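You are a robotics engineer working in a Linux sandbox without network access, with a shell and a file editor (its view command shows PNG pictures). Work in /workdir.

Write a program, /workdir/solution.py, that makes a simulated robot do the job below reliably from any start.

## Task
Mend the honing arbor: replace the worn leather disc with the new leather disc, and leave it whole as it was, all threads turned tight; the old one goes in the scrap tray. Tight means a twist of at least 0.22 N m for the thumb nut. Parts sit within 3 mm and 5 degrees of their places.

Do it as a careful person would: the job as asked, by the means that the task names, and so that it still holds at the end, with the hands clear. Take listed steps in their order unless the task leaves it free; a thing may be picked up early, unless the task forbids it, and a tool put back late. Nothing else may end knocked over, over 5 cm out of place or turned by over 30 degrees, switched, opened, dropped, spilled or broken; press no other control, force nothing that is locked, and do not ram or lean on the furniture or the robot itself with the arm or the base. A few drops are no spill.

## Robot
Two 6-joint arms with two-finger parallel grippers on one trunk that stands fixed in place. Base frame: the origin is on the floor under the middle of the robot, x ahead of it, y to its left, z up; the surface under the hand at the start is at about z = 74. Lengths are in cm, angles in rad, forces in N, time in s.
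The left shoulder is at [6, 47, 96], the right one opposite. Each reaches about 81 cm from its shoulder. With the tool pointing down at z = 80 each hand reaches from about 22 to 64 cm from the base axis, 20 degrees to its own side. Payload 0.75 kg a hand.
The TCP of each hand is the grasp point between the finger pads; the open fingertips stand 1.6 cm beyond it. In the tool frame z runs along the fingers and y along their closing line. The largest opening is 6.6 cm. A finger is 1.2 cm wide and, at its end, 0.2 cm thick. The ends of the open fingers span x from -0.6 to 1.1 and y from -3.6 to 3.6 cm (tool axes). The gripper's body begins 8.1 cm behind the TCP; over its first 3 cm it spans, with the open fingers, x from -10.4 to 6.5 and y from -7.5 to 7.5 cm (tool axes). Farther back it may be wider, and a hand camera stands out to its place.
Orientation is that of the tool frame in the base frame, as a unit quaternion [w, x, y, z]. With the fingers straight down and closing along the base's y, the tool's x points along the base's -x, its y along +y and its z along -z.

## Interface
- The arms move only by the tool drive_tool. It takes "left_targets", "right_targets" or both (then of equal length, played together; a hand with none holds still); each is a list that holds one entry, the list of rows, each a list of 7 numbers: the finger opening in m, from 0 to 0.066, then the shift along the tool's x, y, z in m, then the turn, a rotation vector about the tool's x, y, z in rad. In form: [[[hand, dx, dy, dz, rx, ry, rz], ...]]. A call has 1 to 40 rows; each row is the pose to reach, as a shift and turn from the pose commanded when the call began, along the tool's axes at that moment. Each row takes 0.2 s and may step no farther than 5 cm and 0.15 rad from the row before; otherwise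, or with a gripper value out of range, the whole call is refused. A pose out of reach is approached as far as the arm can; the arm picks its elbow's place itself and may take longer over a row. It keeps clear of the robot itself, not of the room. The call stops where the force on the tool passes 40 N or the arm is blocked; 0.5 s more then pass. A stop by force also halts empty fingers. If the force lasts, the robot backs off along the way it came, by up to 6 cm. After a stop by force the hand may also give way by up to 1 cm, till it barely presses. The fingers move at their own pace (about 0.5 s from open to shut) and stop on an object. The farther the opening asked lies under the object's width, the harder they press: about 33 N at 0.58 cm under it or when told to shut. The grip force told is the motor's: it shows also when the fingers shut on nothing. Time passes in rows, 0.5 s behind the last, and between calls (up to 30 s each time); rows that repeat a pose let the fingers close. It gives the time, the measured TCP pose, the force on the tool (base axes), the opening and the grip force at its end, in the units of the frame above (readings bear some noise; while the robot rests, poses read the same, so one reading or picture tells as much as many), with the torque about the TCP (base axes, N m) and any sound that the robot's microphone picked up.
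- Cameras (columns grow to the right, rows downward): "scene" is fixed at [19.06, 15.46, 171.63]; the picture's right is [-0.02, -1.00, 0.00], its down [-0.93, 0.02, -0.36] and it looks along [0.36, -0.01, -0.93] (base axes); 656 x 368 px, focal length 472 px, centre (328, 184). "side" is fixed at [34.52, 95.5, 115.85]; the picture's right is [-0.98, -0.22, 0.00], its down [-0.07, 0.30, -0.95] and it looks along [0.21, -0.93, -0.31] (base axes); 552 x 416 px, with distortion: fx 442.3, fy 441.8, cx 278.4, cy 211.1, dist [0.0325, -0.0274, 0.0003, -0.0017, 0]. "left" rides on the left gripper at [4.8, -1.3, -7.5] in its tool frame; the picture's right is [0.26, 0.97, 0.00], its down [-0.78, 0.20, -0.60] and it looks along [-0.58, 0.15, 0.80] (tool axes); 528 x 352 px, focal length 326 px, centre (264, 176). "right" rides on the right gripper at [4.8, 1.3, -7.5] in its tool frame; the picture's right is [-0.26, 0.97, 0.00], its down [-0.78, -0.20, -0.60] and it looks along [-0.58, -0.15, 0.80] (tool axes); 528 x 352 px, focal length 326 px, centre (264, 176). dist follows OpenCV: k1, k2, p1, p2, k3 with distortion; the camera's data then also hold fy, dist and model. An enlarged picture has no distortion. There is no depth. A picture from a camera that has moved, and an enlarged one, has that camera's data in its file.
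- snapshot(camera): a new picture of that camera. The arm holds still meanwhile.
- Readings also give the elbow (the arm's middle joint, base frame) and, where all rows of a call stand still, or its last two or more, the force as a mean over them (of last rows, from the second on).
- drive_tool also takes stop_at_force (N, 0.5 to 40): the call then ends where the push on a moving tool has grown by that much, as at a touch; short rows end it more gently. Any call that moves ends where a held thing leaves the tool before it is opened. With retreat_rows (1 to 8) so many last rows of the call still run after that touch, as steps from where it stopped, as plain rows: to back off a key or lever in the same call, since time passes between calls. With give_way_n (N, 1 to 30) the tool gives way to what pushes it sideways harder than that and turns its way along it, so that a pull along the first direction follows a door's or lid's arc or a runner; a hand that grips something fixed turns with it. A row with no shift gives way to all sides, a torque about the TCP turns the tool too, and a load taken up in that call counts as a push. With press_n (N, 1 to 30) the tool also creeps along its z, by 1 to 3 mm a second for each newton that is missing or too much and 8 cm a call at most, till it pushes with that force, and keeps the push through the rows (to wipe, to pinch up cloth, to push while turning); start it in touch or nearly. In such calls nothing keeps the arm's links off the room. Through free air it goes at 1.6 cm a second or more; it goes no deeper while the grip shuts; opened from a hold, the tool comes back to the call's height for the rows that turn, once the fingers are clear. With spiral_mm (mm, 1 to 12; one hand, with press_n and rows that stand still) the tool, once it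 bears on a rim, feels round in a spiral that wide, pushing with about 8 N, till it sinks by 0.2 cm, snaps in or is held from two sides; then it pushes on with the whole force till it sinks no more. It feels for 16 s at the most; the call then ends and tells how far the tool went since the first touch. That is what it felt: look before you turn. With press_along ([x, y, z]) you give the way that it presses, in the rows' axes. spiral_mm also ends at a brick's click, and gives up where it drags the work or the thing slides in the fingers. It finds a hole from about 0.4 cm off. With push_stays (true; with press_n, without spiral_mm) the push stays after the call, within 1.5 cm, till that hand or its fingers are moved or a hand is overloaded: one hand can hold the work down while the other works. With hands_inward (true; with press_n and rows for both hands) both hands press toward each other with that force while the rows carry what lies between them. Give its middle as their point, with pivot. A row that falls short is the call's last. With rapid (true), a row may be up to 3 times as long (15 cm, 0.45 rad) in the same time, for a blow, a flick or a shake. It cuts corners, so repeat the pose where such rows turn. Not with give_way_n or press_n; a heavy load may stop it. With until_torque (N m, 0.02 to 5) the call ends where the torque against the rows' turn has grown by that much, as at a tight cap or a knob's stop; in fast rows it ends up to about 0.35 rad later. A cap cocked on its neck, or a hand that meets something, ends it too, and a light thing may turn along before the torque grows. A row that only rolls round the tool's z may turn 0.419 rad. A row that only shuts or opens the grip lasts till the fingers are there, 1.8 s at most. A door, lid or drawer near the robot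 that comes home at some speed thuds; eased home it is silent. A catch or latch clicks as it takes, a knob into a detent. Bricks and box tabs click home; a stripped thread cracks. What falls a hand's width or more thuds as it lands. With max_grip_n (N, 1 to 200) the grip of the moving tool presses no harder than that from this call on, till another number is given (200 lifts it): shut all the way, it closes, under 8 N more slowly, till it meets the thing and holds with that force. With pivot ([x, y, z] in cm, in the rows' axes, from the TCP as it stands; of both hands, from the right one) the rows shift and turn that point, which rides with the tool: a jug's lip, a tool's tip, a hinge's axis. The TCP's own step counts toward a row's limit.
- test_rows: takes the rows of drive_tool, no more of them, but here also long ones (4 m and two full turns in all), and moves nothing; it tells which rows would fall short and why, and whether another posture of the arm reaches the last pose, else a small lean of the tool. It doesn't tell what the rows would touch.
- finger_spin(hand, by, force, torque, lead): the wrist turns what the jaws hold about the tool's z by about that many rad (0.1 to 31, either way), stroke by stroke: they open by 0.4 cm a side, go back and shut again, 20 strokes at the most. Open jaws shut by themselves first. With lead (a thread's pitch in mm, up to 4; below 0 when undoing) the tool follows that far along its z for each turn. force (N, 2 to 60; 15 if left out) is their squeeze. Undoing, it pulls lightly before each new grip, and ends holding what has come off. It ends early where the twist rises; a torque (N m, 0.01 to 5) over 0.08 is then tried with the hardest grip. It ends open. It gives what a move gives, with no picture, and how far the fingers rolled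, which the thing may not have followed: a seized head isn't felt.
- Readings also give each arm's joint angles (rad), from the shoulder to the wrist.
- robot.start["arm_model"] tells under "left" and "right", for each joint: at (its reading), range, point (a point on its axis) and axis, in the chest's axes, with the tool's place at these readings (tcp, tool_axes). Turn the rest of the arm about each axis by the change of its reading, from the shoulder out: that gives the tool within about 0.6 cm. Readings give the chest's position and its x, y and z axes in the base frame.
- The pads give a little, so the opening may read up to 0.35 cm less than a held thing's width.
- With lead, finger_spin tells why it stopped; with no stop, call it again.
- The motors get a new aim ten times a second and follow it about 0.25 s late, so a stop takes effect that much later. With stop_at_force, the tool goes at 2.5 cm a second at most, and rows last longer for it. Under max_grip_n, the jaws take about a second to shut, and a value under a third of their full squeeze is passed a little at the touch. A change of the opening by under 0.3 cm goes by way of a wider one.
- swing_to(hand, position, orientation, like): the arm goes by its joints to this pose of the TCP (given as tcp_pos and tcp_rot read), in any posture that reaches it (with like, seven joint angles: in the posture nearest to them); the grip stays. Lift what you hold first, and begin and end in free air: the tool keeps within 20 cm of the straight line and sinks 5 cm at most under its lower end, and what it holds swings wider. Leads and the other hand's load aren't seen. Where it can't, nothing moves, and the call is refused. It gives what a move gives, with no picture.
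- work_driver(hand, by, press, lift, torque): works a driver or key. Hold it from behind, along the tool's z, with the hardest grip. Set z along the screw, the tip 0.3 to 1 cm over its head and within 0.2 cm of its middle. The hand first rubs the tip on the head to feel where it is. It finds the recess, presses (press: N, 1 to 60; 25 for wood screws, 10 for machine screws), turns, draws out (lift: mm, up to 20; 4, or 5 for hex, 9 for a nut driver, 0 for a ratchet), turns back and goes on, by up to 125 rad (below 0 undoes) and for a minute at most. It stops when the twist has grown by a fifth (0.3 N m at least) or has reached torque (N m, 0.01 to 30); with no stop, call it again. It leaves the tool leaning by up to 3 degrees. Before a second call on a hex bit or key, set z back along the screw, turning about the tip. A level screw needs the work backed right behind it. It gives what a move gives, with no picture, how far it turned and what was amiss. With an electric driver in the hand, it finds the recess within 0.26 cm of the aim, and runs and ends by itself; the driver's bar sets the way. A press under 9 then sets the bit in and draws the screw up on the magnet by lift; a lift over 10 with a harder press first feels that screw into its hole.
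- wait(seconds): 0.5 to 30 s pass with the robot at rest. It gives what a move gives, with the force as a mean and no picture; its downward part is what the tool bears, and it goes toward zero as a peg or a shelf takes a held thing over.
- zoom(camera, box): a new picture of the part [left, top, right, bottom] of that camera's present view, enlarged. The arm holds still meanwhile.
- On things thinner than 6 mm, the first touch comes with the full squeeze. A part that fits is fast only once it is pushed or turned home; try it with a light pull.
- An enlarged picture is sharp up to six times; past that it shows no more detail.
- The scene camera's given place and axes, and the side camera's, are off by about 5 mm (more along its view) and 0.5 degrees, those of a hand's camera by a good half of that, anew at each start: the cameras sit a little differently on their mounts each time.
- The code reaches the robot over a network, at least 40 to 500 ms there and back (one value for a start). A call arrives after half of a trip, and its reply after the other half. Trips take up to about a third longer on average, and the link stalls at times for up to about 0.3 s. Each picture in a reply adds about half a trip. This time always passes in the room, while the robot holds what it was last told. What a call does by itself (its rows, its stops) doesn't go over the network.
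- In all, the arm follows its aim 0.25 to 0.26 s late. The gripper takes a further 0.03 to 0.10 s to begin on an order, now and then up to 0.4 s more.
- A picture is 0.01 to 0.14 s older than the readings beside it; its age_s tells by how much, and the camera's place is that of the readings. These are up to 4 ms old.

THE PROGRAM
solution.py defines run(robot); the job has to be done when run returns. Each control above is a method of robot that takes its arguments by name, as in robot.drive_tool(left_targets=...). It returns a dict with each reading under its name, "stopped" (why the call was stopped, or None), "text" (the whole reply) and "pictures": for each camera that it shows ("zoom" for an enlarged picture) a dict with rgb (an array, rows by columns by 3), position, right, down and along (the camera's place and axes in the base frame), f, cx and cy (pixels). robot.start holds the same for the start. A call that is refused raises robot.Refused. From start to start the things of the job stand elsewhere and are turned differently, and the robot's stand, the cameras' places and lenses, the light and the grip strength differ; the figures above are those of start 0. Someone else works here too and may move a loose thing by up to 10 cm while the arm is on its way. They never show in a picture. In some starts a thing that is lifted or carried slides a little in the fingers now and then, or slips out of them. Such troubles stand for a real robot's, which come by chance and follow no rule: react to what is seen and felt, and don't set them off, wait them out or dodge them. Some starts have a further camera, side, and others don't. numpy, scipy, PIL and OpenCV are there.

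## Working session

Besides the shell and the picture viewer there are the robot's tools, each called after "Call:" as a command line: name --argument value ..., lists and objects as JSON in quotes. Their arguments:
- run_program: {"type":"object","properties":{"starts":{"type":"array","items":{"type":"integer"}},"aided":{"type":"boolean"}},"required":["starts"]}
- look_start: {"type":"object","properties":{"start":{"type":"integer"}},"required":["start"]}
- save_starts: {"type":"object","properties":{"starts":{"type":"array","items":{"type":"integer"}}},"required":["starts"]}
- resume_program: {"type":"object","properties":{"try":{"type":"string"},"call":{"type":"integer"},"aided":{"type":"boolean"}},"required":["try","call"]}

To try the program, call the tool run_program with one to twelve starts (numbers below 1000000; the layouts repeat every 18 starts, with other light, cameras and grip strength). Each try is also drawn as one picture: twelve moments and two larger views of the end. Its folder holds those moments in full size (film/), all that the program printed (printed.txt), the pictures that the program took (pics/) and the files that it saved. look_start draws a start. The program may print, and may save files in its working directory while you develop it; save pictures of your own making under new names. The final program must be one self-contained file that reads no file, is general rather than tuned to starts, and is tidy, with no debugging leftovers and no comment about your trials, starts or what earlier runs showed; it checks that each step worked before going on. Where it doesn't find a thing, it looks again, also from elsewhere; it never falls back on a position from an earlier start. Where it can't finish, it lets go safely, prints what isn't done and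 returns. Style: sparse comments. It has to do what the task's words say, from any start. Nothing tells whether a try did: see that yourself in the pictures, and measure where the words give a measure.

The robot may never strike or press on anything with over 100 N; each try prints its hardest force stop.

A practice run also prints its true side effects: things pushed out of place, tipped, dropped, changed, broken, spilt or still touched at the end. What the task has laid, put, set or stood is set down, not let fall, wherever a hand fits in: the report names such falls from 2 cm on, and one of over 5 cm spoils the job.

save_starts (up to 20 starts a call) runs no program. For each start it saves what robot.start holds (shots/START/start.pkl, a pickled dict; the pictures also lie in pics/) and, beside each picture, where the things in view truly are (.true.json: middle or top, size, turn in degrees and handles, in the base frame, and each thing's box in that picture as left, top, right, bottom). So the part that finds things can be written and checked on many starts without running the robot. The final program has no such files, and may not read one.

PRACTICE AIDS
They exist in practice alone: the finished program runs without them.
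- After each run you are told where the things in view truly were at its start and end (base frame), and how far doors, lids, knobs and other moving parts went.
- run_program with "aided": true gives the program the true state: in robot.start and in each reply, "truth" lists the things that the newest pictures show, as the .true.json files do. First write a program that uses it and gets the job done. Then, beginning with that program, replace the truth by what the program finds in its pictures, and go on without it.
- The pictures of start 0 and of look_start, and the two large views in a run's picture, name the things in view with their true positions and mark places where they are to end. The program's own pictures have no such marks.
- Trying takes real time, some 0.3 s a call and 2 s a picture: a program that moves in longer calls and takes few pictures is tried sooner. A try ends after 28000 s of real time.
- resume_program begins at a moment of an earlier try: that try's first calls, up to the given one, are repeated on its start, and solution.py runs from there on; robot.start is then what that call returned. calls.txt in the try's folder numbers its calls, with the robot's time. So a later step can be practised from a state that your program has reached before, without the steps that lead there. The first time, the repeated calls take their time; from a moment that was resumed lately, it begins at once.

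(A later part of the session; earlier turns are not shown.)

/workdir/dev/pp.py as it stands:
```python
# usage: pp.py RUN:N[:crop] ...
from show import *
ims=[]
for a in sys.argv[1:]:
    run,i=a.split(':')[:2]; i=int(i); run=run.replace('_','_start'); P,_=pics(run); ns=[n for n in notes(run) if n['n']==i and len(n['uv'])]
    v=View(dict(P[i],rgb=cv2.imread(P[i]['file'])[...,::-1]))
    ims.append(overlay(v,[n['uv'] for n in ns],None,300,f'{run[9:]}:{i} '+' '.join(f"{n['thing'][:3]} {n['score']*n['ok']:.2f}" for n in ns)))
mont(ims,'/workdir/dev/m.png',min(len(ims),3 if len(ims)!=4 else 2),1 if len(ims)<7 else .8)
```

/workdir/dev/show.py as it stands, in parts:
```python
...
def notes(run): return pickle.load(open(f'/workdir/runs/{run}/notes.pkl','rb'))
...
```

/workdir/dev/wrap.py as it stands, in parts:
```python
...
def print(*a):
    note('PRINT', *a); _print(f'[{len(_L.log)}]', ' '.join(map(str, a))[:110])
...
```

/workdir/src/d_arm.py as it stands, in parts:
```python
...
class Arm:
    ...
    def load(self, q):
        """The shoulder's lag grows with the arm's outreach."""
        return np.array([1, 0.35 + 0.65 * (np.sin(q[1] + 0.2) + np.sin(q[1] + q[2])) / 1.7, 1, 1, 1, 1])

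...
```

Call:
run_program --starts '[0,1,2,7,8,10,11,16]' --aided true

```text
start 0: the program ran to its end; ended at 639 s after 298 calls; force stops 0; side effects: none; picture: runs/017_start0/film.png
truly, at the start (base frame, cm): arbor foot middle [48.2, 21.4, 81.5], turned -91.0 degrees; reeded disc middle [48.2, 21.4, 80.1], turned -91.0 degrees; brass spacer middle [48.2, 21.4, 81.8], turned -91.0 degrees; leather disc middle [44.0, 42.8, 75.6], turned 67.0 degrees; felt disc middle [48.2, 21.4, 85.5], turned -91.0 degrees; flange middle [48.2, 21.4, 86.9], turned -91.0 degrees; thumb nut middle [48.2, 21.4, 88.4], turned -91.0 degrees; worn leather disc middle [48.2, 21.4, 83.6], turned -91.0 degrees; scrap tray top [49.1, -1.3, 74.4], turned -104.0 degrees; scrap tray middle [49.1, -1.3, 75.7], turned -104.0 degrees
truly, at the end (base frame, cm): arbor foot middle [48.3, 21.4, 81.5], turned -91.0 degrees; reeded disc middle [48.3, 21.4, 80.1], turned -91.0 degrees; brass spacer middle [48.3, 21.4, 81.8], turned -91.0 degrees; leather disc middle [44.0, 42.8, 75.6], turned 67.0 degrees; felt disc middle [48.3, 21.4, 85.5], turned -91.0 degrees; flange middle [48.3, 21.4, 86.9], turned -91.0 degrees; thumb nut middle [19.9, 15.1, 75.8], turned 1.0 degrees; worn leather disc middle [48.3, 21.4, 83.6], turned -91.0 degrees; scrap tray top [49.1, -1.3, 74.4], turned -104.0 degrees; disc board middle [56.1, 45.5, 74.4], turned -83.0 degrees; orange t-shirt middle [54.1, 67.7, 78.3], its own corners (two of the hem, then the upper outer ends) [[55.0, 58.3, 74.4], [52.4, 68.7, 74.2], [66.9, 59.7, 75.1], [47.5, 61.2, 74.1]], the middle of its top edge [57.4, 78.7, 74.4], 12% lying open
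[59] Trouble: injected drop
[106] Trouble: the thumb nut is not to be found
[154] Trouble: the thumb nut is not to be found
[205] Trouble: the thumb nut is not to be found
[251] Trouble: the thumb nut is not to be found
[297] Trouble: the thumb nut is not to be found
[297] Not done: take off the thumb nut; take off the flange; take off the felt disc; take off the worn leather disc;
real 629 cpu 102 sim 638.5

start 1: the program ran to its end; ended at 854 s after 403 calls; force stops 0; side effects: none; picture: runs/017_start1/film.png
truly, at the start (base frame, cm): arbor foot middle [43.4, 12.3, 81.5], turned -61.0 degrees; reeded disc middle [43.4, 12.3, 80.1], turned -61.0 degrees; brass spacer middle [43.4, 12.3, 81.8], turned -61.0 degrees; leather disc middle [54.0, 40.4, 75.9], turned -35.0 degrees; felt disc middle [43.4, 12.3, 85.5], turned -61.0 degrees; flange middle [43.4, 12.3, 86.9], turned -61.0 degrees; thumb nut middle [43.4, 12.3, 88.4], turned -61.0 degrees; worn leather disc middle [43.4, 12.3, 83.6], turned -61.0 degrees; scrap tray top [49.9, -13.3, 74.4], turned -95.0 degrees; scrap tray middle [49.9, -13.3, 75.7], turned -95.0 degrees
truly, at the end (base frame, cm): arbor foot middle [43.0, 12.2, 81.5], turned -65.0 degrees; reeded disc middle [43.0, 12.2, 80.1], turned -65.0 degrees; brass spacer middle [43.0, 12.2, 81.8], turned -65.0 degrees; leather disc middle [43.0, 12.2, 83.6], turned -73.0 degrees; felt disc middle [43.0, 12.2, 85.5], turned -76.0 degrees; flange middle [43.0, 12.2, 86.9], turned 78.0 degrees; thumb nut middle [43.0, 12.2, 88.4], turned -169.0 degrees; worn leather disc middle [49.9, -13.3, 75.4], turned 41.0 degrees; scrap tray top [49.9, -13.3, 74.4], turned -95.0 degrees; disc board middle [53.3, 38.4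, 74.4], turned -87.0 degrees; orange t-shirt middle [49.1, 62.7, 78.3], its own corners (two of the hem, then the upper outer ends) [[50.0, 53.3, 74.4], [47.4, 63.7, 74.2], [61.9, 54.7, 75.1], [42.5, 56.2, 74.1]], the middle of its top edge [52.4, 73.7, 74.4], 12% lying open; scrap tray middle [49.9, -13.3, 75.7], turned -95.0 degrees
[61] Trouble: injected drop
[130] Trouble: injected drop
[167] Trouble: injected drop
[194] Trouble: the felt disc is not between the fingers
[229] Trouble: injected drop
real 795 cpu 39 sim 853.4

start 2: the program ran to its end; ended at 493 s after 239 calls; force stops 0; side effects: hone worn is still touched; picture: runs/017_start2/film.png
truly, at the start (base frame, cm): arbor foot middle [44.7, 21.6, 81.5], turned -89.0 degrees; reeded disc middle [44.7, 21.6, 80.1], turned -89.0 degrees; brass spacer middle [44.7, 21.6, 81.8], turned -89.0 degrees; leather disc middle [59.1, 15.9, 75.0], turned 6.0 degrees; felt disc middle [44.7, 21.6, 85.5], turned -89.0 degrees; flange middle [44.7, 21.6, 86.9], turned -89.0 degrees; thumb nut middle [44.7, 21.6, 88.4], turned -89.0 degrees; worn leather disc middle [44.7, 21.6, 83.6], turned -89.0 degrees; scrap tray top [55.1, -3.4, 74.4], turned -121.0 degrees; scrap tray middle [55.1, -3.4, 75.7], turned -121.0 degrees; disc board middle [59.9, 42.0, 74.4], turned -84.0 degrees
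truly, at the end (base frame, cm): arbor foot middle [44.7, 21.6, 81.5], turned -89.0 degrees; reeded disc middle [44.7, 21.6, 80.1], turned -89.0 degrees; brass spacer middle [44.6, 21.6, 81.8], turned -89.0 degrees; leather disc middle [59.1, 15.9, 75.0], turned 6.0 degrees; felt disc middle [27.8, 23.5, 74.9], turned -37.0 degrees; flange middle [30.9, 15.9, 74.5], turned 37.0 degrees; thumb nut middle [36.6, 36.6, 74.9], turned 161.0 degrees; worn leather disc middle [36.7, 39.9, 79.7], turned -26.0 degrees; scrap tray top [55.1, -3.4, 74.4], turned -121.0 degrees; disc board middle [59.9, 42.0, 74.4], turned -84.0 degrees; orange t-shirt middle [54.1, 67.7, 78.3], its own corners (two of the hem, then the upper outer ends) [[55.0, 58.3, 74.4], [52.4, 68.7, 74.2], [66.9, 59.7, 75.1], [47.5, 61.2, 74.1]], the middle of its top edge [57.4, 78.7, 74.4], 12% lying open
[65] Trouble: injected drop
[133] Trouble: injected drop
[168] Trouble: injected drop
[217] Trouble: injected drop
[235] Trouble: a pose is out of the left arm's reach
[236] Trouble: a pose is out of the left arm's reach
[237] Trouble: a pose is out of the left arm's reach
[238] Trouble: a pose is out of the left arm's reach
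[239] Trouble: a pose is out of the left arm's reach
[239] Not done: take off the worn leather disc; put on the new leather disc; put on the felt disc; put on the flange
[239] Trouble: a pose is out of the left arm's reach
[239] Trouble: a pose is out of the left arm's reach
[239] Trouble: a pose is out of the left arm's reach
[239] Trouble: a pose is out of the left arm's reach
[239] Trouble: a pose is out of the left arm's reach
[239] Trouble: a pose is out of the left arm's reach
real 501 cpu 40 sim 489.1

start 7: the program ran to its end; ended at 1241 s after 592 calls; force stops 0; side effects: none; picture: runs/017_start7/film.png
truly, at the start (base frame, cm): arbor foot middle [42.7, 10.9, 81.5], turned -88.0 degrees; reeded disc middle [42.7, 10.9, 80.1], turned -88.0 degrees; brass spacer middle [42.7, 10.9, 81.8], turned -88.0 degrees; leather disc middle [62.4, 15.7, 75.0], turned 108.0 degrees; felt disc middle [42.7, 10.9, 85.5], turned -88.0 degrees; flange middle [42.7, 10.9, 86.9], turned -88.0 degrees; thumb nut middle [42.7, 10.9, 88.4], turned -88.0 degrees; worn leather disc middle [42.7, 10.9, 83.6], turned -88.0 degrees; scrap tray top [49.1, -13.6, 74.4], turned -88.0 degrees; scrap tray middle [49.1, -13.6, 75.7], turned -88.0 degrees; disc board middle [54.5, 38.6, 74.4], turned -74.0 degrees
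truly, at the end (base frame, cm): arbor foot middle [42.5, 10.9, 81.5], turned -89.0 degrees; reeded disc middle [42.5, 10.9, 80.1], turned -89.0 degrees; brass spacer middle [42.5, 10.9, 81.8], turned -89.0 degrees; leather disc middle [42.5, 10.9, 83.6], turned 179.0 degrees; felt disc middle [42.5, 10.9, 85.5], turned -59.0 degrees; flange middle [42.5, 10.9, 86.9], turned -2.0 degrees; thumb nut middle [42.5, 10.9, 88.4], turned 163.0 degrees; worn leather disc middle [49.4, -13.8, 75.4], turned 51.0 degrees; scrap tray top [49.1, -13.6, 74.4], turned -88.0 degrees; disc board middle [54.4, 38.6, 74.4], turned -73.0 degrees; orange t-shirt middle [49.1, 62.7, 78.3], its own corners (two of the hem, then the upper outer ends) [[50.0, 53.3, 74.4], [47.4, 63.7, 74.2], [61.9, 54.7, 75.1], [42.5, 56.2, 74.1]], the middle of its top edge [52.4, 73.7, 74.4], 12% lying open; scrap tray middle [49.1, -13.6, 75.7], turned -88.0 degrees
[59] Trouble: injected drop
[159] Trouble: the left arm stopped in row 11 (left hand): the held thing left the tool; the commanded pose is now t
[225] Trouble: injected drop
[239] Trouble: the left arm stopped in row 8 (left hand): the held thing left the tool; the commanded pose is now th
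[288] Trouble: injected drop
[325] Trouble: injected drop
[373] Trouble: the worn leather disc is not to be found
[474] Trouble: the left arm stopped in row 7 (left hand): the held thing left the tool; the commanded pose is now th
real 1047 cpu 89 sim 1240.4

start 8: the program ran to its end; ended at 693 s after 320 calls; force stops 0; side effects: none; picture: runs/017_start8/film.png
truly, at the start (base frame, cm): arbor foot middle [44.0, 14.7, 81.5], turned -91.0 degrees; reeded disc middle [44.0, 14.7, 80.1], turned -91.0 degrees; brass spacer middle [44.0, 14.7, 81.8], turned -91.0 degrees; leather disc middle [40.7, 31.6, 75.8], turned 48.0 degrees; felt disc middle [44.0, 14.7, 85.5], turned -91.0 degrees; flange middle [44.0, 14.7, 86.9], turned -91.0 degrees; thumb nut middle [44.0, 14.7, 88.4], turned -91.0 degrees; worn leather disc middle [44.0, 14.7, 83.6], turned -91.0 degrees; scrap tray top [50.9, -12.1, 74.4], turned -87.0 degrees; scrap tray middle [50.9, -12.1, 75.7], turned -87.0 degrees
truly, at the end (base frame, cm): arbor foot middle [44.0, 14.7, 81.5], turned -91.0 degrees; reeded disc middle [44.0, 14.7, 80.1], turned -91.0 degrees; brass spacer middle [44.0, 14.7, 81.8], turned -91.0 degrees; leather disc middle [40.7, 31.6, 75.8], turned 48.0 degrees; felt disc middle [44.0, 14.7, 85.5], turned -91.0 degrees; flange middle [44.0, 14.7, 86.9], turned -91.0 degrees; thumb nut middle [17.4, 26.1, 74.9], turned 130.0 degrees; worn leather disc middle [44.0, 14.7, 83.6], turned -91.0 degrees; scrap tray top [50.9, -12.1, 74.4], turned -87.0 degrees; disc board middle [52.3, 36.2, 74.4], turned -89.0 degrees; orange t-shirt middle [49.1, 62.7, 78.3], its own corners (two of the hem, then the upper outer ends) [[50.0, 53.3, 74.4],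 [47.4, 63.7, 74.2], [61.9, 54.7, 75.1], [42.5, 56.2, 74.1]], the middle of its top edge [52.4, 73.7, 74.4], 12% lying open; scrap tray middle [50.9, -12.1, 75.7], turned -87.0 degrees
[58] Trouble: injected drop
[111] Trouble: the thumb nut is not to be found
[163] Trouble: the thumb nut is not to be found
[215] Trouble: the thumb nut is not to be found
[267] Trouble: the thumb nut is not to be found
[319] Trouble: the thumb nut is not to be found
[319] Not done: take off the thumb nut; take off the flange; take off the felt disc; take off the worn leather disc;
real 679 cpu 107 sim 693.0

start 10: the program ran to its end; ended at 910 s after 360 calls; force stops 0; side effects: none; picture: runs/017_start10/film.png
truly, at the start (base frame, cm): arbor foot middle [46.8, 7.4, 81.5], turned -43.0 degrees; reeded disc middle [46.8, 7.4, 80.1], turned -43.0 degrees; brass spacer middle [46.8, 7.4, 81.8], turned -43.0 degrees; leather disc middle [51.5, 22.8, 75.0], turned -102.0 degrees; felt disc middle [46.8, 7.4, 85.5], turned -43.0 degrees; flange middle [46.8, 7.4, 86.9], turned -43.0 degrees; thumb nut middle [46.8, 7.4, 88.4], turned -43.0 degrees; worn leather disc middle [46.8, 7.4, 83.6], turned -43.0 degrees; scrap tray top [55.5, -13.5, 74.4], turned -95.0 degrees; scrap tray middle [55.5, -13.5, 75.7], turned -95.0 degrees; disc board middle [56.7, 37.3, 74.4], turned -80.0 degrees
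truly, at the end (base frame, cm): arbor foot middle [46.8, 7.4, 81.5], turned -43.0 degrees; reeded disc middle [46.8, 7.4, 80.1], turned -43.0 degrees; brass spacer middle [46.8, 7.4, 81.8], turned -43.0 degrees; leather disc middle [51.5, 22.8, 75.0], turned -102.0 degrees; felt disc middle [46.8, 7.4, 85.5], turned -43.0 degrees; flange middle [46.8, 7.4, 86.9], turned -43.0 degrees; thumb nut middle [38.8, 11.6, 75.7], turned -107.0 degrees; worn leather disc middle [46.8, 7.4, 83.6], turned -43.0 degrees; scrap tray top [55.5, -13.5, 74.4], turned -95.0 degrees; disc board middle [56.7, 37.3, 74.4], turned -80.0 degrees; orange t-shirt middle [54.1, 62.7, 78.3], its own corners (two of the hem, then the upper outer ends) [[55.0, 53.3, 74.4], [52.4, 63.7, 74.2], [66.9, 54.7, 75.1], [47.5, 56.2, 74.1]], the middle of its top edge [57.4, 73.7, 74.4], 12% lying open
[62] Trouble: injected drop
[118] Trouble: the thumb nut is not to be found
[174] Trouble: the thumb nut is not to be found
[237] Trouble: the thumb nut is not to be found
[302] Trouble: the thumb nut is not to be found
[359] Trouble: the thumb nut is not to be found
[359] Not done: take off the thumb nut; take off the flange; take off the felt disc; take off the worn leather disc;
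real 750 cpu 92 sim 910.4

start 11: the program ran to its end; ended at 449 s after 216 calls; force stops 0; side effects: hone worn is still touched; picture: runs/017_start11/film.png
truly, at the start (base frame, cm): arbor foot middle [57.1, 18.8, 81.5], turned -53.0 degrees; reeded disc middle [57.1, 18.8, 80.1], turned -53.0 degrees; brass spacer middle [57.1, 18.8, 81.8], turned -53.0 degrees; leather disc middle [42.2, 48.6, 75.9], turned 64.0 degrees; felt disc middle [57.1, 18.8, 85.5], turned -53.0 degrees; flange middle [57.1, 18.8, 86.9], turned -53.0 degrees; thumb nut middle [57.1, 18.8, 88.4], turned -53.0 degrees; worn leather disc middle [57.1, 18.8, 83.6], turned -53.0 degrees; scrap tray top [49.2, -2.5, 74.4], turned -92.0 degrees; scrap tray middle [49.2, -2.5, 75.7], turned -92.0 degrees; disc board middle [51.4, 46.6, 74.4], turned -90.0 degrees
truly, at the end (base frame, cm): arbor foot middle [57.1, 18.8, 81.5], turned -53.0 degrees; reeded disc middle [57.1, 18.8, 80.1], turned -53.0 degrees; brass spacer middle [57.1, 18.8, 81.8], turned -53.0 degrees; leather disc middle [42.2, 48.6, 75.9], turned 64.0 degrees; felt disc middle [32.3, 34.8, 74.9], turned 13.0 degrees; flange middle [38.3, 19.9, 74.5], turned 10.0 degrees; thumb nut middle [33.8, 25.8, 74.9], turned 40.0 degrees; worn leather disc middle [36.4, 39.6, 79.8], turned -7.0 degrees; scrap tray top [49.2, -2.5, 74.4], turned -92.0 degrees; disc board middle [51.4, 46.6, 74.4], turned -90.0 degrees; orange t-shirt middle [49.1, 72.7, 78.3], its own corners (two of the hem, then the upper outer ends) [[50.0, 63.3, 74.4], [47.4, 73.7, 74.2], [61.9, 64.7, 75.1], [42.5, 66.2, 74.1]], the middle of its top edge [52.4, 83.7, 74.4], 12% lying open; scrap tray middle [49.2, -2.5, 75.7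], turned -92.0 degrees; arbor leaflet middle [81.1, 30.5, 87.3], turned -96.0 degrees
[60] Trouble: injected drop
[125] Trouble: injected drop
[161] Trouble: injected drop
[197] Trouble: injected drop
[212] Trouble: a pose is out of the left arm's reach
[213] Trouble: a pose is out of the left arm's reach
[214] Trouble: a pose is out of the left arm's reach
[215] Trouble: a pose is out of the left arm's reach
[216] Trouble: a pose is out of the left arm's reach
[216] Not done: take off the worn leather disc; put on the new leather disc; put on the felt disc; put on the flange
[216] Trouble: a pose is out of the left arm's reach
[216] Trouble: a pose is out of the left arm's reach
[216] Trouble: a pose is out of the left arm's reach
[216] Trouble: a pose is out of the left arm's reach
[216] Trouble: a pose is out of the left arm's reach
[216] Trouble: a pose is out of the left arm's reach
real 449 cpu 31 sim 443.9

start 16: the program ran to its end; ended at 276 s after 135 calls; force stops 0; side effects: none; picture: runs/017_start16/film.png
truly, at the start (base frame, cm): arbor foot middle [44.5, 7.2, 81.5], turned -61.0 degrees; reeded disc middle [44.5, 7.2, 80.1], turned -61.0 degrees; brass spacer middle [44.5, 7.2, 81.8], turned -61.0 degrees; leather disc middle [41.3, 35.6, 75.8], turned -160.0 degrees; felt disc middle [44.5, 7.2, 85.5], turned -61.0 degrees; flange middle [44.5, 7.2, 86.9], turned -61.0 degrees; thumb nut middle [44.5, 7.2, 88.4], turned -61.0 degrees; worn leather disc middle [44.5, 7.2, 83.6], turned -61.0 degrees; scrap tray top [50.9, -13.6, 74.4], turned -90.0 degrees; scrap tray middle [50.9, -13.6, 75.7], turned -90.0 degrees; disc board middle [52.3, 39.2, 74.4], turned -85.0 degrees
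truly, at the end (base frame, cm): arbor foot middle [44.5, 7.2, 81.5], turned -61.0 degrees; reeded disc middle [44.5, 7.2, 80.1], turned -61.0 degrees; brass spacer middle [44.5, 7.2, 81.8], turned -61.0 degrees; leather disc middle [41.3, 35.6, 75.8], turned -160.0 degrees; felt disc middle [44.5, 7.2, 85.5], turned -61.0 degrees; flange middle [47.2, 22.9, 74.5], turned -127.0 degrees; thumb nut middle [33.5, 25.8, 74.9], turned 16.0 degrees; worn leather disc middle [44.5, 7.2, 83.6], turned -61.0 degrees; scrap tray top [50.9, -13.6, 74.4], turned -90.0 degrees; disc board middle [52.3, 39.2, 74.4], turned -85.0 degrees; arbor leaflet middle [80.7, 8.6, 87.3], turned -96.0 degrees; scrap tray middle [50.9, -13.6, 75.7], turned -90.0 degrees; orange t-shirt middle [49.1, 62.7, 78.3], its own corners (two of the hem, then the upper outer ends) [[50.0, 53.3, 74.4], [47.4, 63.7, 74.2], [61.9, 54.7, 75.1], [42.5, 56.2, 74.1]], the middle of its top edge [52.4, 73.7, 74.4], 12% lying open
[59] Trouble: injected drop
[81] Trouble: the left arm stopped in row 29 (left hand): the held thing left the tool; the commanded pose is now t
[115] Trouble: injected drop
[135] Trouble: a pose is out of the left arm's reach
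[135] Trouble: a pose is out of the left arm's reach
[135] Trouble: a pose is out of the left arm's reach
[135] Trouble: a pose is out of the left arm's reach
[135] Trouble: a pose is out of the left arm's reach
[135] Trouble: a pose is out of the left arm's reach
[135] Not done: take off the felt disc; take off the worn leather disc; put on the new leather disc; put on the felt
[135] Trouble: a pose is out of the left arm's reach
[135] Trouble: a pose is out of the left arm's reach
[135] Trouble: a pose is out of the left arm's reach
[135] Trouble: a pose is out of the left arm's reach
[135] Trouble: a pose is out of the left arm's reach
[135] Trouble: a pose is out of the left arm's reach
real 330 cpu 22 sim 276.0
```

```bash
cd /workdir; X='nudge|trim|loc.* arbor|withdraw'; for r in "2 222 235" "11 203 212" "16 62 82" "16 120 135"; do set -- $r; echo "--- $1"; ./nt 017_start$1 $2 $3 "$X" 130 | uniq | head -40; done
```

```text
--- 2
[222 466s] recognise worn None | true [36.7, 39.9, 76.8] y-27 t90
[223 466s] search worn None | true [36.7, 39.9, 76.8] y-27 t90
[224 466s] search worn None | true [36.7, 39.9, 76.8] y-27 t90
[225 472s] move l [25.1 30.9 103. ] err [0.02 -0. 0.11] lean 0 q [0.01 1.43 -0.01]
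[226 472s] search worn [35.84 38.97 76.84] tilt [26.4 50.8] s 0.97 | true [36.7, 39.9, 76.8] y-27 t90
[226 472s] grasps 72 l(0.56 0.0)7.3 l(0.56 0.5)7.3
[227 479s] move l [33.9 35.3 80.8] err [0.12 -0.16 -0.02] lean 32 q [-0.75 0.85 2.44]
[228 479s] recognise worn [36.77 40.32 76.58] tilt [-25.9 -51.1] s 0.91 | true [36.7, 39.9, 76.8] y-27 t90
[229 482s] move l [36.1 39.1 77.7] err [-0.01 -0.05 0.28] lean 32 q [-0.91 0.73 2.49]
[232 486s] loc worn [36.87 40.38 76.57] tilt [-25.8 -51.1] s 0.84 | true [36.7, 39.9, 76.8] y-27 t90
[233 487s] grip 0.000 5.450
[234 489s] move l [36.1 39. 80.7] err [0.06 -0.06 -0.07] lean 32 q [-0.83 0.79 2.38]
[235 489s] loc worn [36.87 40.29 79.46] tilt [-25.6 -51.2] s 0.96 | true [36.7, 39.9, 79.6] y-26 t90
[235 489s] == park left
[235 489s] PRINT Trouble: a pose is out of the left arm's reach
[235 489s] == take_off worn
--- 11
[203 431s] move l [36.3 34.3 80. ] err [0.05 -0.2 0.16] lean 40 q [-0.56 1.17 2.59]
[204 431s] recognise worn [35.9 38.68 76.73] tilt [3.6 57.2] s 0.99 | true [36.6, 39.6, 76.8] y-7 t90
[205 435s] move l [35.9 39.2 77.7] err [0.11 -0.22 0.2 ] lean 40 q [-0.67 1.03 2.63]
[209 439s] loc worn [36.14 38.72 76.65] tilt [3.4 57.2] s 0.96 | true [36.6, 39.6, 76.8] y-7 t90
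[210 442s] grip 0.000 5.290
[211 444s] move l [35.9 39. 81. ] err [-0.01 -0.01 0.06] lean 40 q [-0.63 1.1 2.57]
[212 444s] loc worn [35.99 40.69 79.62] tilt [-2.6 -57.2] s 0.98 | true [36.3, 39.6, 79.8] y-7 t90
[212 444s] == park left
[212 444s] PRINT Trouble: a pose is out of the left arm's reach
[212 444s] == take_off worn
--- 16
[62 123s] move l [38.8 1.6 93.7] err [0.04 0.07 -0.01] lean 0 q [0.05 1.58 0.13]
[63 123s] on_spindle nut False 0.000
[63 123s] == pick_up left nut
[63 123s] grasps 11 l(-0.40 2.5)2.7 l(0.60 -1.0)4.2
[64 131s] move l [40.6 16.4 81.9] err [-0.04 -0.02 0.14] lean 23 q [0.62 0.58 1.87]
[65 131s] recognise nut None | true [33.6, 26.5, 74.9] y-42 t180
[66 131s] search nut None | true [33.6, 26.5, 74.9] y-42 t180
[67 131s] search nut None | true [33.6, 26.5, 74.9] y-42 t180
[68 140s] move l [25.1 30.9 103. ] err [-0.03 0.12 0.25] lean 1 q [0.05 1.44 -0.05]
[69 140s] search nut [33.02 26.5 75.66] tilt [1.8 -1.6] s 1.00 | true [33.6, 26.5, 74.9] y-42 t180
[69 140s] grasps 55 l(0.70 1.5)15.4 l(0.70 2.0)15.5
[70 147s] move l [31.5 22.2 78.2] err [0.01 -0.22 0.16] lean 40 q [-0.73 1.01 2.48]
[71 147s] recognise nut None | true [33.6, 26.5, 74.9] y-42 t180
[72 155s] move l [19.6 20.2 103. ] err [-0.01 0.04 0.13] lean 0 q [0.05 1.43 -0.04]
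[73 155s] search nut [33.09 26.76 75.78] tilt [2.3 0.5] s 0.99 | true [33.6, 26.5, 74.9] y-42 t180
[73 155s] grasps 53 l(-0.56 0.5)15.6 l(0.70 1.5)15.6
[74 160s] move l [34.5 26.6 81.5] err [0.09 0.02 0.13] lean 32 q [0.23 1.39 0.23]
[75 160s] recognise nut [33.59 26.32 75.74] tilt [5.3 0.6] s 0.88 | true [33.6, 26.5, 74.9] y-42 t180
[76 164s] move l [34.5 26.2 75.8] err [0.08 -0.04 0.01] lean 32 q [0.24 1.27 0.21]
[77 164s] loc nut [33.61 26.28 75.87] tilt [2.8 0. ] s 0.72 | true [33.6, 26.5, 74.9] y-42 t180
[78 165s] grip 0.000 3.300
[79 167s] move l [34.6 26.2 78.9] err [0.15 0. 0.06] lean 32 q [0.23 1.34 0.23]
[80 167s] loc nut [33.75 26.36 78.72] tilt [3. 0.4] s 0.59 | true [33.8, 26.5, 78.0] y-42 t180
[80 167s] loc nut [33.76 26.36 78.66] tilt [-2.3 4.6] s 0.68 | true [33.8, 26.5, 78.0] y-42 t180
[80 167s] == park left
[81 175s] STOP drive_tool stopped in row 29 (left hand): the held thing left the tool; the commanded pose is now the measured one
[81 175s] PRINT Trouble: the left arm stopped in row 29 (left hand): the held thing left the tool; the commanded pose is now the m
[81 175s] == take_off nut
[82 176s] grip 6.600 6.600
--- 16
[120 250s] move l [43.3 16.9 81.6] err [-0.01 -0.06 0.12] lean 23 q [0.6 0.61 1.91]
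[121 250s] recognise flange [44.13 13.27 76.11] tilt [-0.6 9.2] s 1.00 | true [43.7, 12.9, 76.6] y-53 t11
[121 250s] grasps 21 l(-0.60 1.5)2.1 l(-0.60 2.0)2.5
[122 256s] move l [45.3 15.7 83.3] err [-0.1 0.13 -0.12] lean 41 q [0.76 1.33 0.82]
[123 256s] recognise flange [44.26 12.86 76.47] tilt [-1.1 9.9] s 1.00 | true [43.7, 12.9, 76.6] y-53 t11
[124 258s] move l [44.9 13.9 78.2] err [0.03 0.05 0.05] lean 41 q [0.8 1.25 0.77]
[125 258s] loc flange [44.21 12.82 76.47] tilt [-0.6 10.3] s 1.00 | true [43.7, 12.9, 76.6] y-53 t11
[126 260s] grip 0.000 3.630
[127 262s] move l [45. 13.9 81.3] err [-0.03 0.13 -0.27] lean 41 q [0.78 1.28 0.81]
[128 262s] loc flange [44.17 12.95 79.22] tilt [-0.6 9.9] s 1.00 | true [43.7, 13.0, 79.3] y-54 t11
[129 262s] loc flange [44.16 12.95 79.22] tilt [-0.4 10. ] s 1.00 | true [43.6, 13.0, 79.3] y-54 t11
[129 262s] == park left
[130 269s] move l [48. 22.4 81. ] err [0.12 0.02 0.22] lean 33 q [0.04 1.95 -0.03]
[131 269s] loc flange [47.09 23.08 79.2 ] tilt [0.1 -0.4] s 1.00 | true [47.2, 23.0, 79.8] y-127 t2
[131 269s] == set_down left
[132 272s] move l [47.9 22.5 75.5] err [0.11 -0.05 0.43] lean 33 q [0.04 1.86 -0.03]
[133 273s] grip 6.600 6.620
[134 276s] move l [46.8 23.1 82.1] err [-0.07 0.08 -0.23] lean 33 q [0.04 1.86 -0.03]
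[135 276s] recognise flange [46.99 22.95 73.96] tilt [-0.2 -0.8] s 1.00 | true [47.2, 22.9, 74.5] y-127 t0
[135 276s] == take_off felt
[135 276s] PRINT Trouble: a pose is out of the left arm's reach
[135 276s] == take_off felt
[135 276s] PRINT Trouble: a pose is out of the left arm's reach
[135 276s] == take_off felt
[135 276s] PRINT Trouble: a pose is out of the left arm's reach
[135 276s] == take_off felt
[135 276s] PRINT Trouble: a pose is out of the left arm's reach
[135 276s] == take_off felt
[135 276s] PRINT Trouble: a pose is out of the left arm's reach
[135 276s] == take_off felt
[135 276s] PRINT Trouble: a pose is out of the left arm's reach
[135 276s] PRINT Not done: take off the felt; take off the worn; put on the new leather disc; put on the felt disc; put on the fla
[135 276s] PRINT Trouble: a pose is out of the left arm's reach
```

```bash
cd /workdir; X='nudge|trim|loc.* arbor|withdraw|search.*None|103\. '; for r in "0 59 106" "8 58 111" "10 62 118"; do set -- $r; echo "--- $1"; ./nt 017_start$1 $2 $3 "$X" 130 | uniq | head -40; done
```

```text
--- 0
[59 127s] DROP nut high [41.21 21.67 94.41] | true [19.9, 15.1, 75.8] y1 t90
[59 127s] PRINT Trouble: injected drop
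[59 127s] == take_off nut
[60 129s] grip 6.600 6.590
[62 133s] move l [44.4 14.6 93.4] err [0.02 0.02 -0.11] lean 0 q [-0.03 1.41 0.17]
[63 133s] on_spindle nut False 0.000
[63 133s] == pick_up left nut
[63 133s] grasps 40 l(0.60 1.0)1.9 l(-0.60 -1.5)2.2
[64 138s] move l [33.1 20.2 79.2] err [0.02 -0.01 -0. ] lean 34 q [-0.98 0.77 2.2 ]
[65 138s] recognise nut None | true [19.9, 15.1, 75.8] y1 t90
[71 149s] search nut [41.82 -4.04 75.98] tilt [-56.7 -6.3] s 0.82 | true [19.9, 15.1, 75.8] y1 t90
[71 149s] grasps 82 l(0.70 -0.5)8.5 l(0.70 0.0)8.5
[72 156s] move l [35. -4.8 79.1] err [-0.17 0.06 -0.2 ] lean 40 q [-0.79 1.15 1.74]
[73 156s] recognise nut None | true [19.9, 15.1, 75.8] y1 t90
[106 223s] PRINT Trouble: the nut is not to be found
[106 223s] == take_off nut
--- 8
[58 124s] DROP nut high [35.81 28.43 94.47] | true [17.4, 26.1, 74.9] y130 t180
[58 124s] PRINT Trouble: injected drop
[58 124s] == take_off nut
[59 126s] grip 6.600 6.600
[61 129s] move l [38.7 8.4 93.8] err [-0.02 0.1 -0.07] lean 0 q [0.07 1.38 0.12]
[62 129s] on_spindle nut False 0.000
[62 129s] == pick_up left nut
[62 129s] grasps 51 l(0.00 0.5)0.6 l(0.00 1.0)0.9
[63 134s] move l [33.4 28.8 81.3] err [0.02 -0.02 0.09] lean 0 q [0.1 0.7 0.41]
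[64 134s] recognise nut None | true [17.4, 26.1, 74.9] y130 t180
[66 134s] search nut [57.62 -21.67 75.75] tilt [-14.2 54.7] s 0.91 | true [17.4, 26.1, 74.9] y130 t180
[66 134s] grasps 55 r(0.00 0.0)22.1 r(0.00 0.5)22.1
[68 146s] move r [57.9 -22.7 81.7] err [-0.09 0.03 -0.16] lean 0 q [-0. 1.35 -1.39]
[69 146s] recognise nut None | true [17.4, 26.1, 74.9] y130 t180
[86 179s] search nut [57.98 -21.53 75.75] tilt [-27.9 49.6] s 0.88 | true [17.4, 26.1, 74.9] y130 t180
[86 179s] grasps 77 r(-0.35 0.5)19.3 r(-0.35 1.0)19.3
[88 190s] move r [57.4 -20.5 82.1] err [-0.03 -0.03 0.09] lean 20 q [-0.35 1.41 -1.42]
[89 190s] recognise nut None | true [17.4, 26.1, 74.9] y130 t180
[111 236s] PRINT Trouble: the nut is not to be found
[111 236s] == take_off nut
--- 10
[62 130s] DROP nut high [40.12 18.65 94.33] | true [38.8, 11.6, 75.7] y-107 t148
[62 130s] PRINT Trouble: injected drop
[62 130s] == take_off nut
[63 132s] grip 6.600 6.590
[65 136s] move l [41.7 1.7 93.5] err [0.08 0.05 0.17] lean 2 q [-0.01 1.67 0.14]
[66 136s] on_spindle nut False 0.000
[66 136s] == pick_up left nut
[66 136s] grasps 59 l(0.00 0.5)1.3 l(0.00 1.0)1.9
[67 140s] move l [37.8 19.1 81.3] err [0.11 0.07 0.06] lean 0 q [-0.02 0.92 0.54]
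[68 140s] recognise nut None | true [38.8, 11.6, 75.7] y-107 t148
[81 162s] search nut [38.62 12.4 75.69] tilt [16. -11.] s 0.87 | true [38.8, 11.6, 75.7] y-107 t148
[81 162s] grasps 10 l(-0.56 -2.5)19.4 l(0.56 0.5)19.9
[82 170s] move l [37.6 12.4 81.4] err [0.15 0.03 0.16] lean 32 q [-0.89 0.54 -1.59]
[83 170s] recognise nut [38.97 12.34 76.5 ] tilt [24.2 -16.4] s 1.00 | true [38.8, 11.6, 75.7] y-107 t148
[83 170s] grasps 0
[95 197s] search nut [48.46 -7.66 75.62] tilt [-57.3 1. ] s 0.85 | true [38.8, 11.6, 75.7] y-107 t148
[95 197s] grasps 44 r(0.70 -2.0)17.6 r(0.70 -1.5)17.6
[96 203s] move r [41.6 -7.5 78.8] err [-0.09 0.06 -0.01] lean 40 q [-1.02 0.72 1.84]
[97 203s] recognise nut None | true [38.8, 11.6, 75.7] y-107 t148
[100 209s] search nut [39.41 10.19 75.63] tilt [16.3 -5.7] s 0.98 | true [38.8, 11.6, 75.7] y-107 t148
[100 209s] grasps 5 l(-0.56 -2.5)20.3 l(0.70 1.0)24.4
[101 219s] move l [38.4 10.3 81.3] err [-0.07 0.15 -0.12] lean 32 q [-0.82 0.57 -1.67]
[102 219s] recognise nut [38.96 12.3 76.49] tilt [24.2 -15.9] s 1.00 | true [38.8, 11.6, 75.7] y-107 t148
[102 219s] grasps 0
[112 242s] search nut [39.38 10.34 75.74] tilt [15.3 -5.1] s 0.98 | true [38.8, 11.6, 75.7] y-107 t148
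[112 242s] grasps 5 l(-0.56 -2.5)20.0 l(0.70 1.0)24.2
[114 255s] move l [38.4 10.5 81.4] err [-0.04 0.06 -0.13] lean 32 q [-0.83 0.57 -1.66]
[115 255s] recognise nut [38.93 12.31 76.5 ] tilt [24.2 -15.9] s 0.99 | true [38.8, 11.6, 75.7] y-107 t148
[115 255s] grasps 0
[118 266s] PRINT Trouble: the nut is not to be found
[118 266s] == take_off nut
```

```bash
cd /workdir/dev; cat > slips.py <<'E'
import pickle,glob,sys,numpy as np,re
np.set_printoptions(suppress=True,precision=1)
for run in sorted(glob.glob('/workdir/runs/0*')):
    if run.split('/')[-1][:3]<sys.argv[1]: continue
    try: L=open(run+'/notes.txt').read().split('\n')
    except: continue
    ev=[i for i,l in enumerate(L) if 'STOP' in l and 'held thing' in l or 'PRINT' in l and 'has left' in l]
    if not ev: continue
    s,log=pickle.load(open(run+'/log.pkl','rb'))
    for i in ev:
        n=int(L[i][1:].split()[0]); ctx=[l.split('== ')[1] for l in L[:i] if '== ' in l and 'withdraw' not in l]
        step=[c for c in ctx if c.split()[0] in('take_off','put_on','tighten','scrap')][-1]
        name=' '.join(step.split()[1:]).replace('new ','') or ('thumb nut' if step=='tighten' else 'worn leather disc')
        h='right' if 'right' in L[i] else 'left'
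        r=[x[2] for x in log[:n] if h+'_tcp_pos' in x[2]]
        T=[t for x in log[n:n+14] for t in x[2].get('truth',[]) if t['name']==name and 'centre' in t]
        print(run.split('/')[-1],n,step[:16],'/',ctx[-1][:10],np.array(r[-2][h+'_tcp_pos']),'->',np.array(r[-1][h+'_tcp_pos']),'lands',T and (T[-1]['centre'],T[-1]['tilt']))
E
python3 slips.py 008; python3 pp.py 017_0:71 017_8:71 017_8:73 017_8:66 017_16:71 017_16:80 017_10:83 017_10:72 017_0:69
```

```text
011_start0 229 put_on felt disc / put_on fel [44.3 15.  93.3] -> [ 30.9  40.2 102.5] lands ([30.6, 42.1, 74.9], 0)
013_start9 125 put_on new leath / pick_up le [47.7 35.9 77.5] -> [47.9 35.9 80.5] lands ([47.9, 35.8, 79.6], 1)
014_start13 67 take_off flange / park left [43.9  7.1 92.6] -> [42.3 26.2 90.7] lands ([45.7, 28.9, 78.1], 15)
014_start14 51 take_off thumb n / take_off t [51.6 11.6 90.5] -> [53.1 13.8 90.5] lands ([51.3, 11.8, 89.3], 0)
014_start15 66 take_off thumb n / take_off t [49.8 11.8 90.4] -> [51.3 14.2 90.3] lands ([49.7, 12.0, 89.3], 0)
014_start17 66 take_off flange / park left [48.2  8.8 92.8] -> [40.8 26.  90.3] lands ([44.3, 25.5, 74.5], 180)
014_start17 103 take_off felt di / take_off f [48.2  8.7 87.1] -> [48.2  8.7 92.1] lands ([32.0, 32.3, 74.9], 0)
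014_start9 74 take_off thumb n / take_off t [47.2  4.5 91.1] -> [48.6  6.1 91.5] lands ([46.9, 4.9, 89.3], 0)
014_start9 270 put_on thumb nut / pick_up le [37.1 27.6 79.8] -> [38.6 18.1 93.8] lands ([41.2, -0.7, 91.1], 2)
015_start14 55 take_off thumb n / take_off t [51.5 11.7 90.2] -> [50.9 10.5 90.6] lands ([51.9, 12.6, 89.3], 0)
015_start14 78 take_off thumb n / take_off t [52.1 12.7 90.7] -> [52.7 14.2 91.3] lands ([51.7, 12.4, 89.3], 0)
016_start7 147 take_off flange / pick_up le [45.9 22.8 76.2] -> [45.9 22.8 79.3] lands ([41.0, 25.7, 79.4], 1)
017_start16 81 take_off thumb n / park left [34.7 26.2 79. ] -> [32.9 21.9 82.3] lands ([32.4, 20.4, 78.0], 0)
017_start7 159 take_off thumb n / park left [33.5 26.  79.5] -> [36.5 28.8 90.7] lands ([39.4, 24.0, 74.9], 179)
017_start7 239 take_off flange / park left [38.5 38.1 79.1] -> [35.  38.  91.7] lands ([39.2, 46.0, 74.5], 180)
017_start7 474 put_on flange / pick_up le [36.9 38.  76.1] -> [37.2 38.  79.5] lands ([42.8, 10.9, 89.7], 180)Traceback (most recent call last):
  File "/workdir/dev/pp.py", line 6, in <module>
    v=View(dict(P[i],rgb=cv2.imread(P[i]['file'])[...,::-1]))
                ~^^^
KeyError: 71
```

View /workdir/dev/m.png

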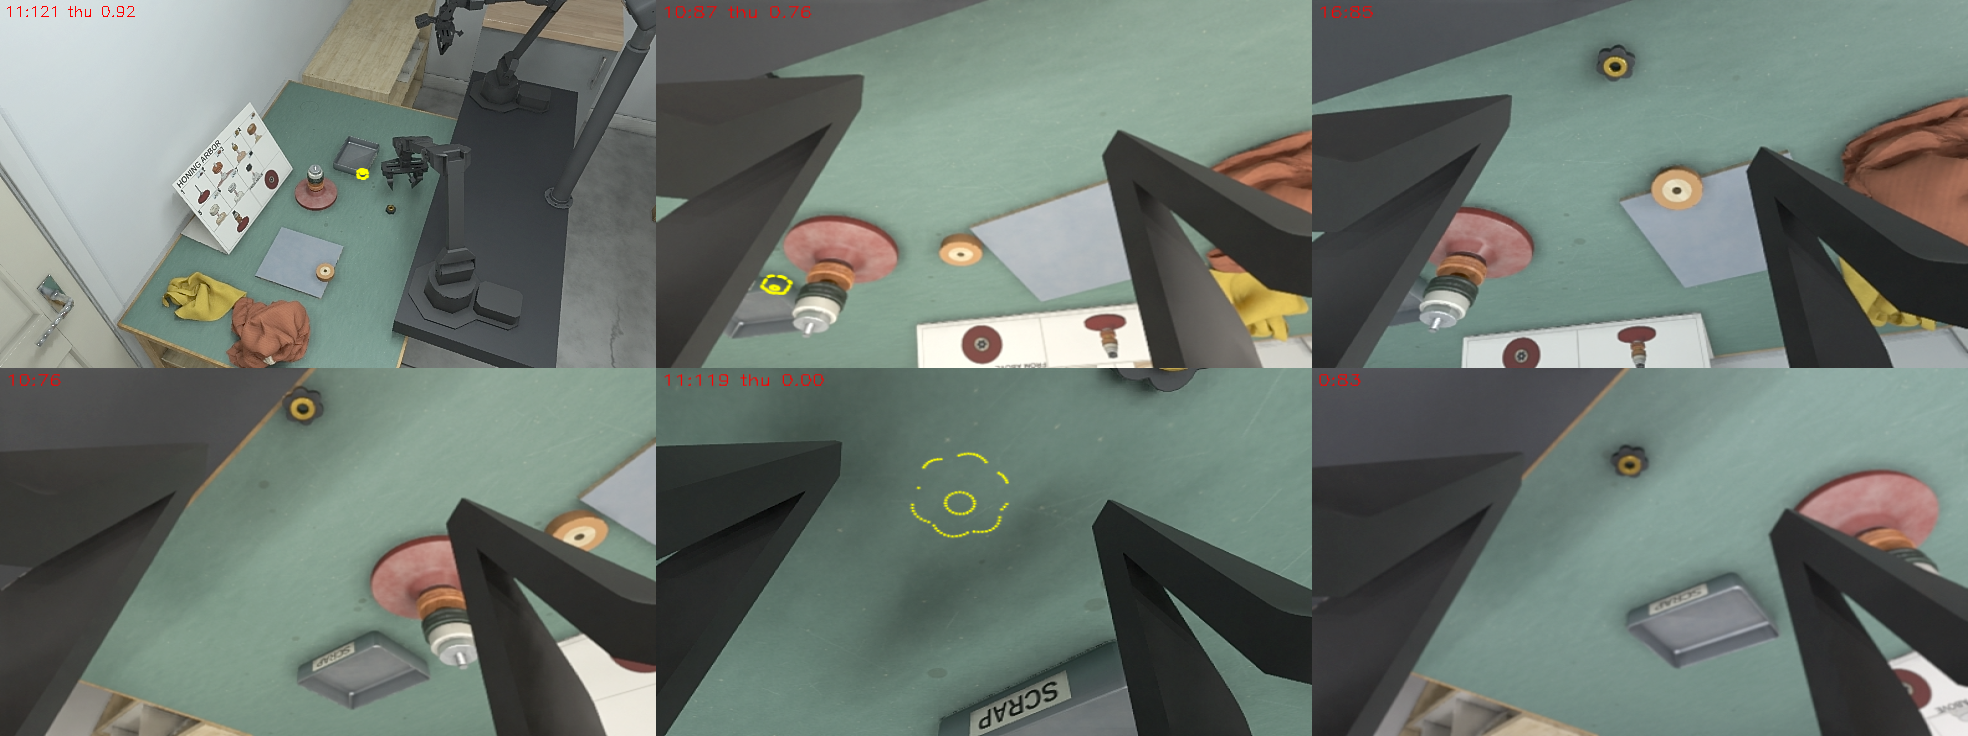

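```bash
cd /workdir/dev; sed -i 's/P,_=pics(run); ns=/P,_=pics(run); i=min(k for k in P if k>=i); ns=/' pp.py; python3 pp.py 017_0:71 017_8:73 017_8:66 017_16:71 017_16:80 017_10:83
```

```text
(no output)
```

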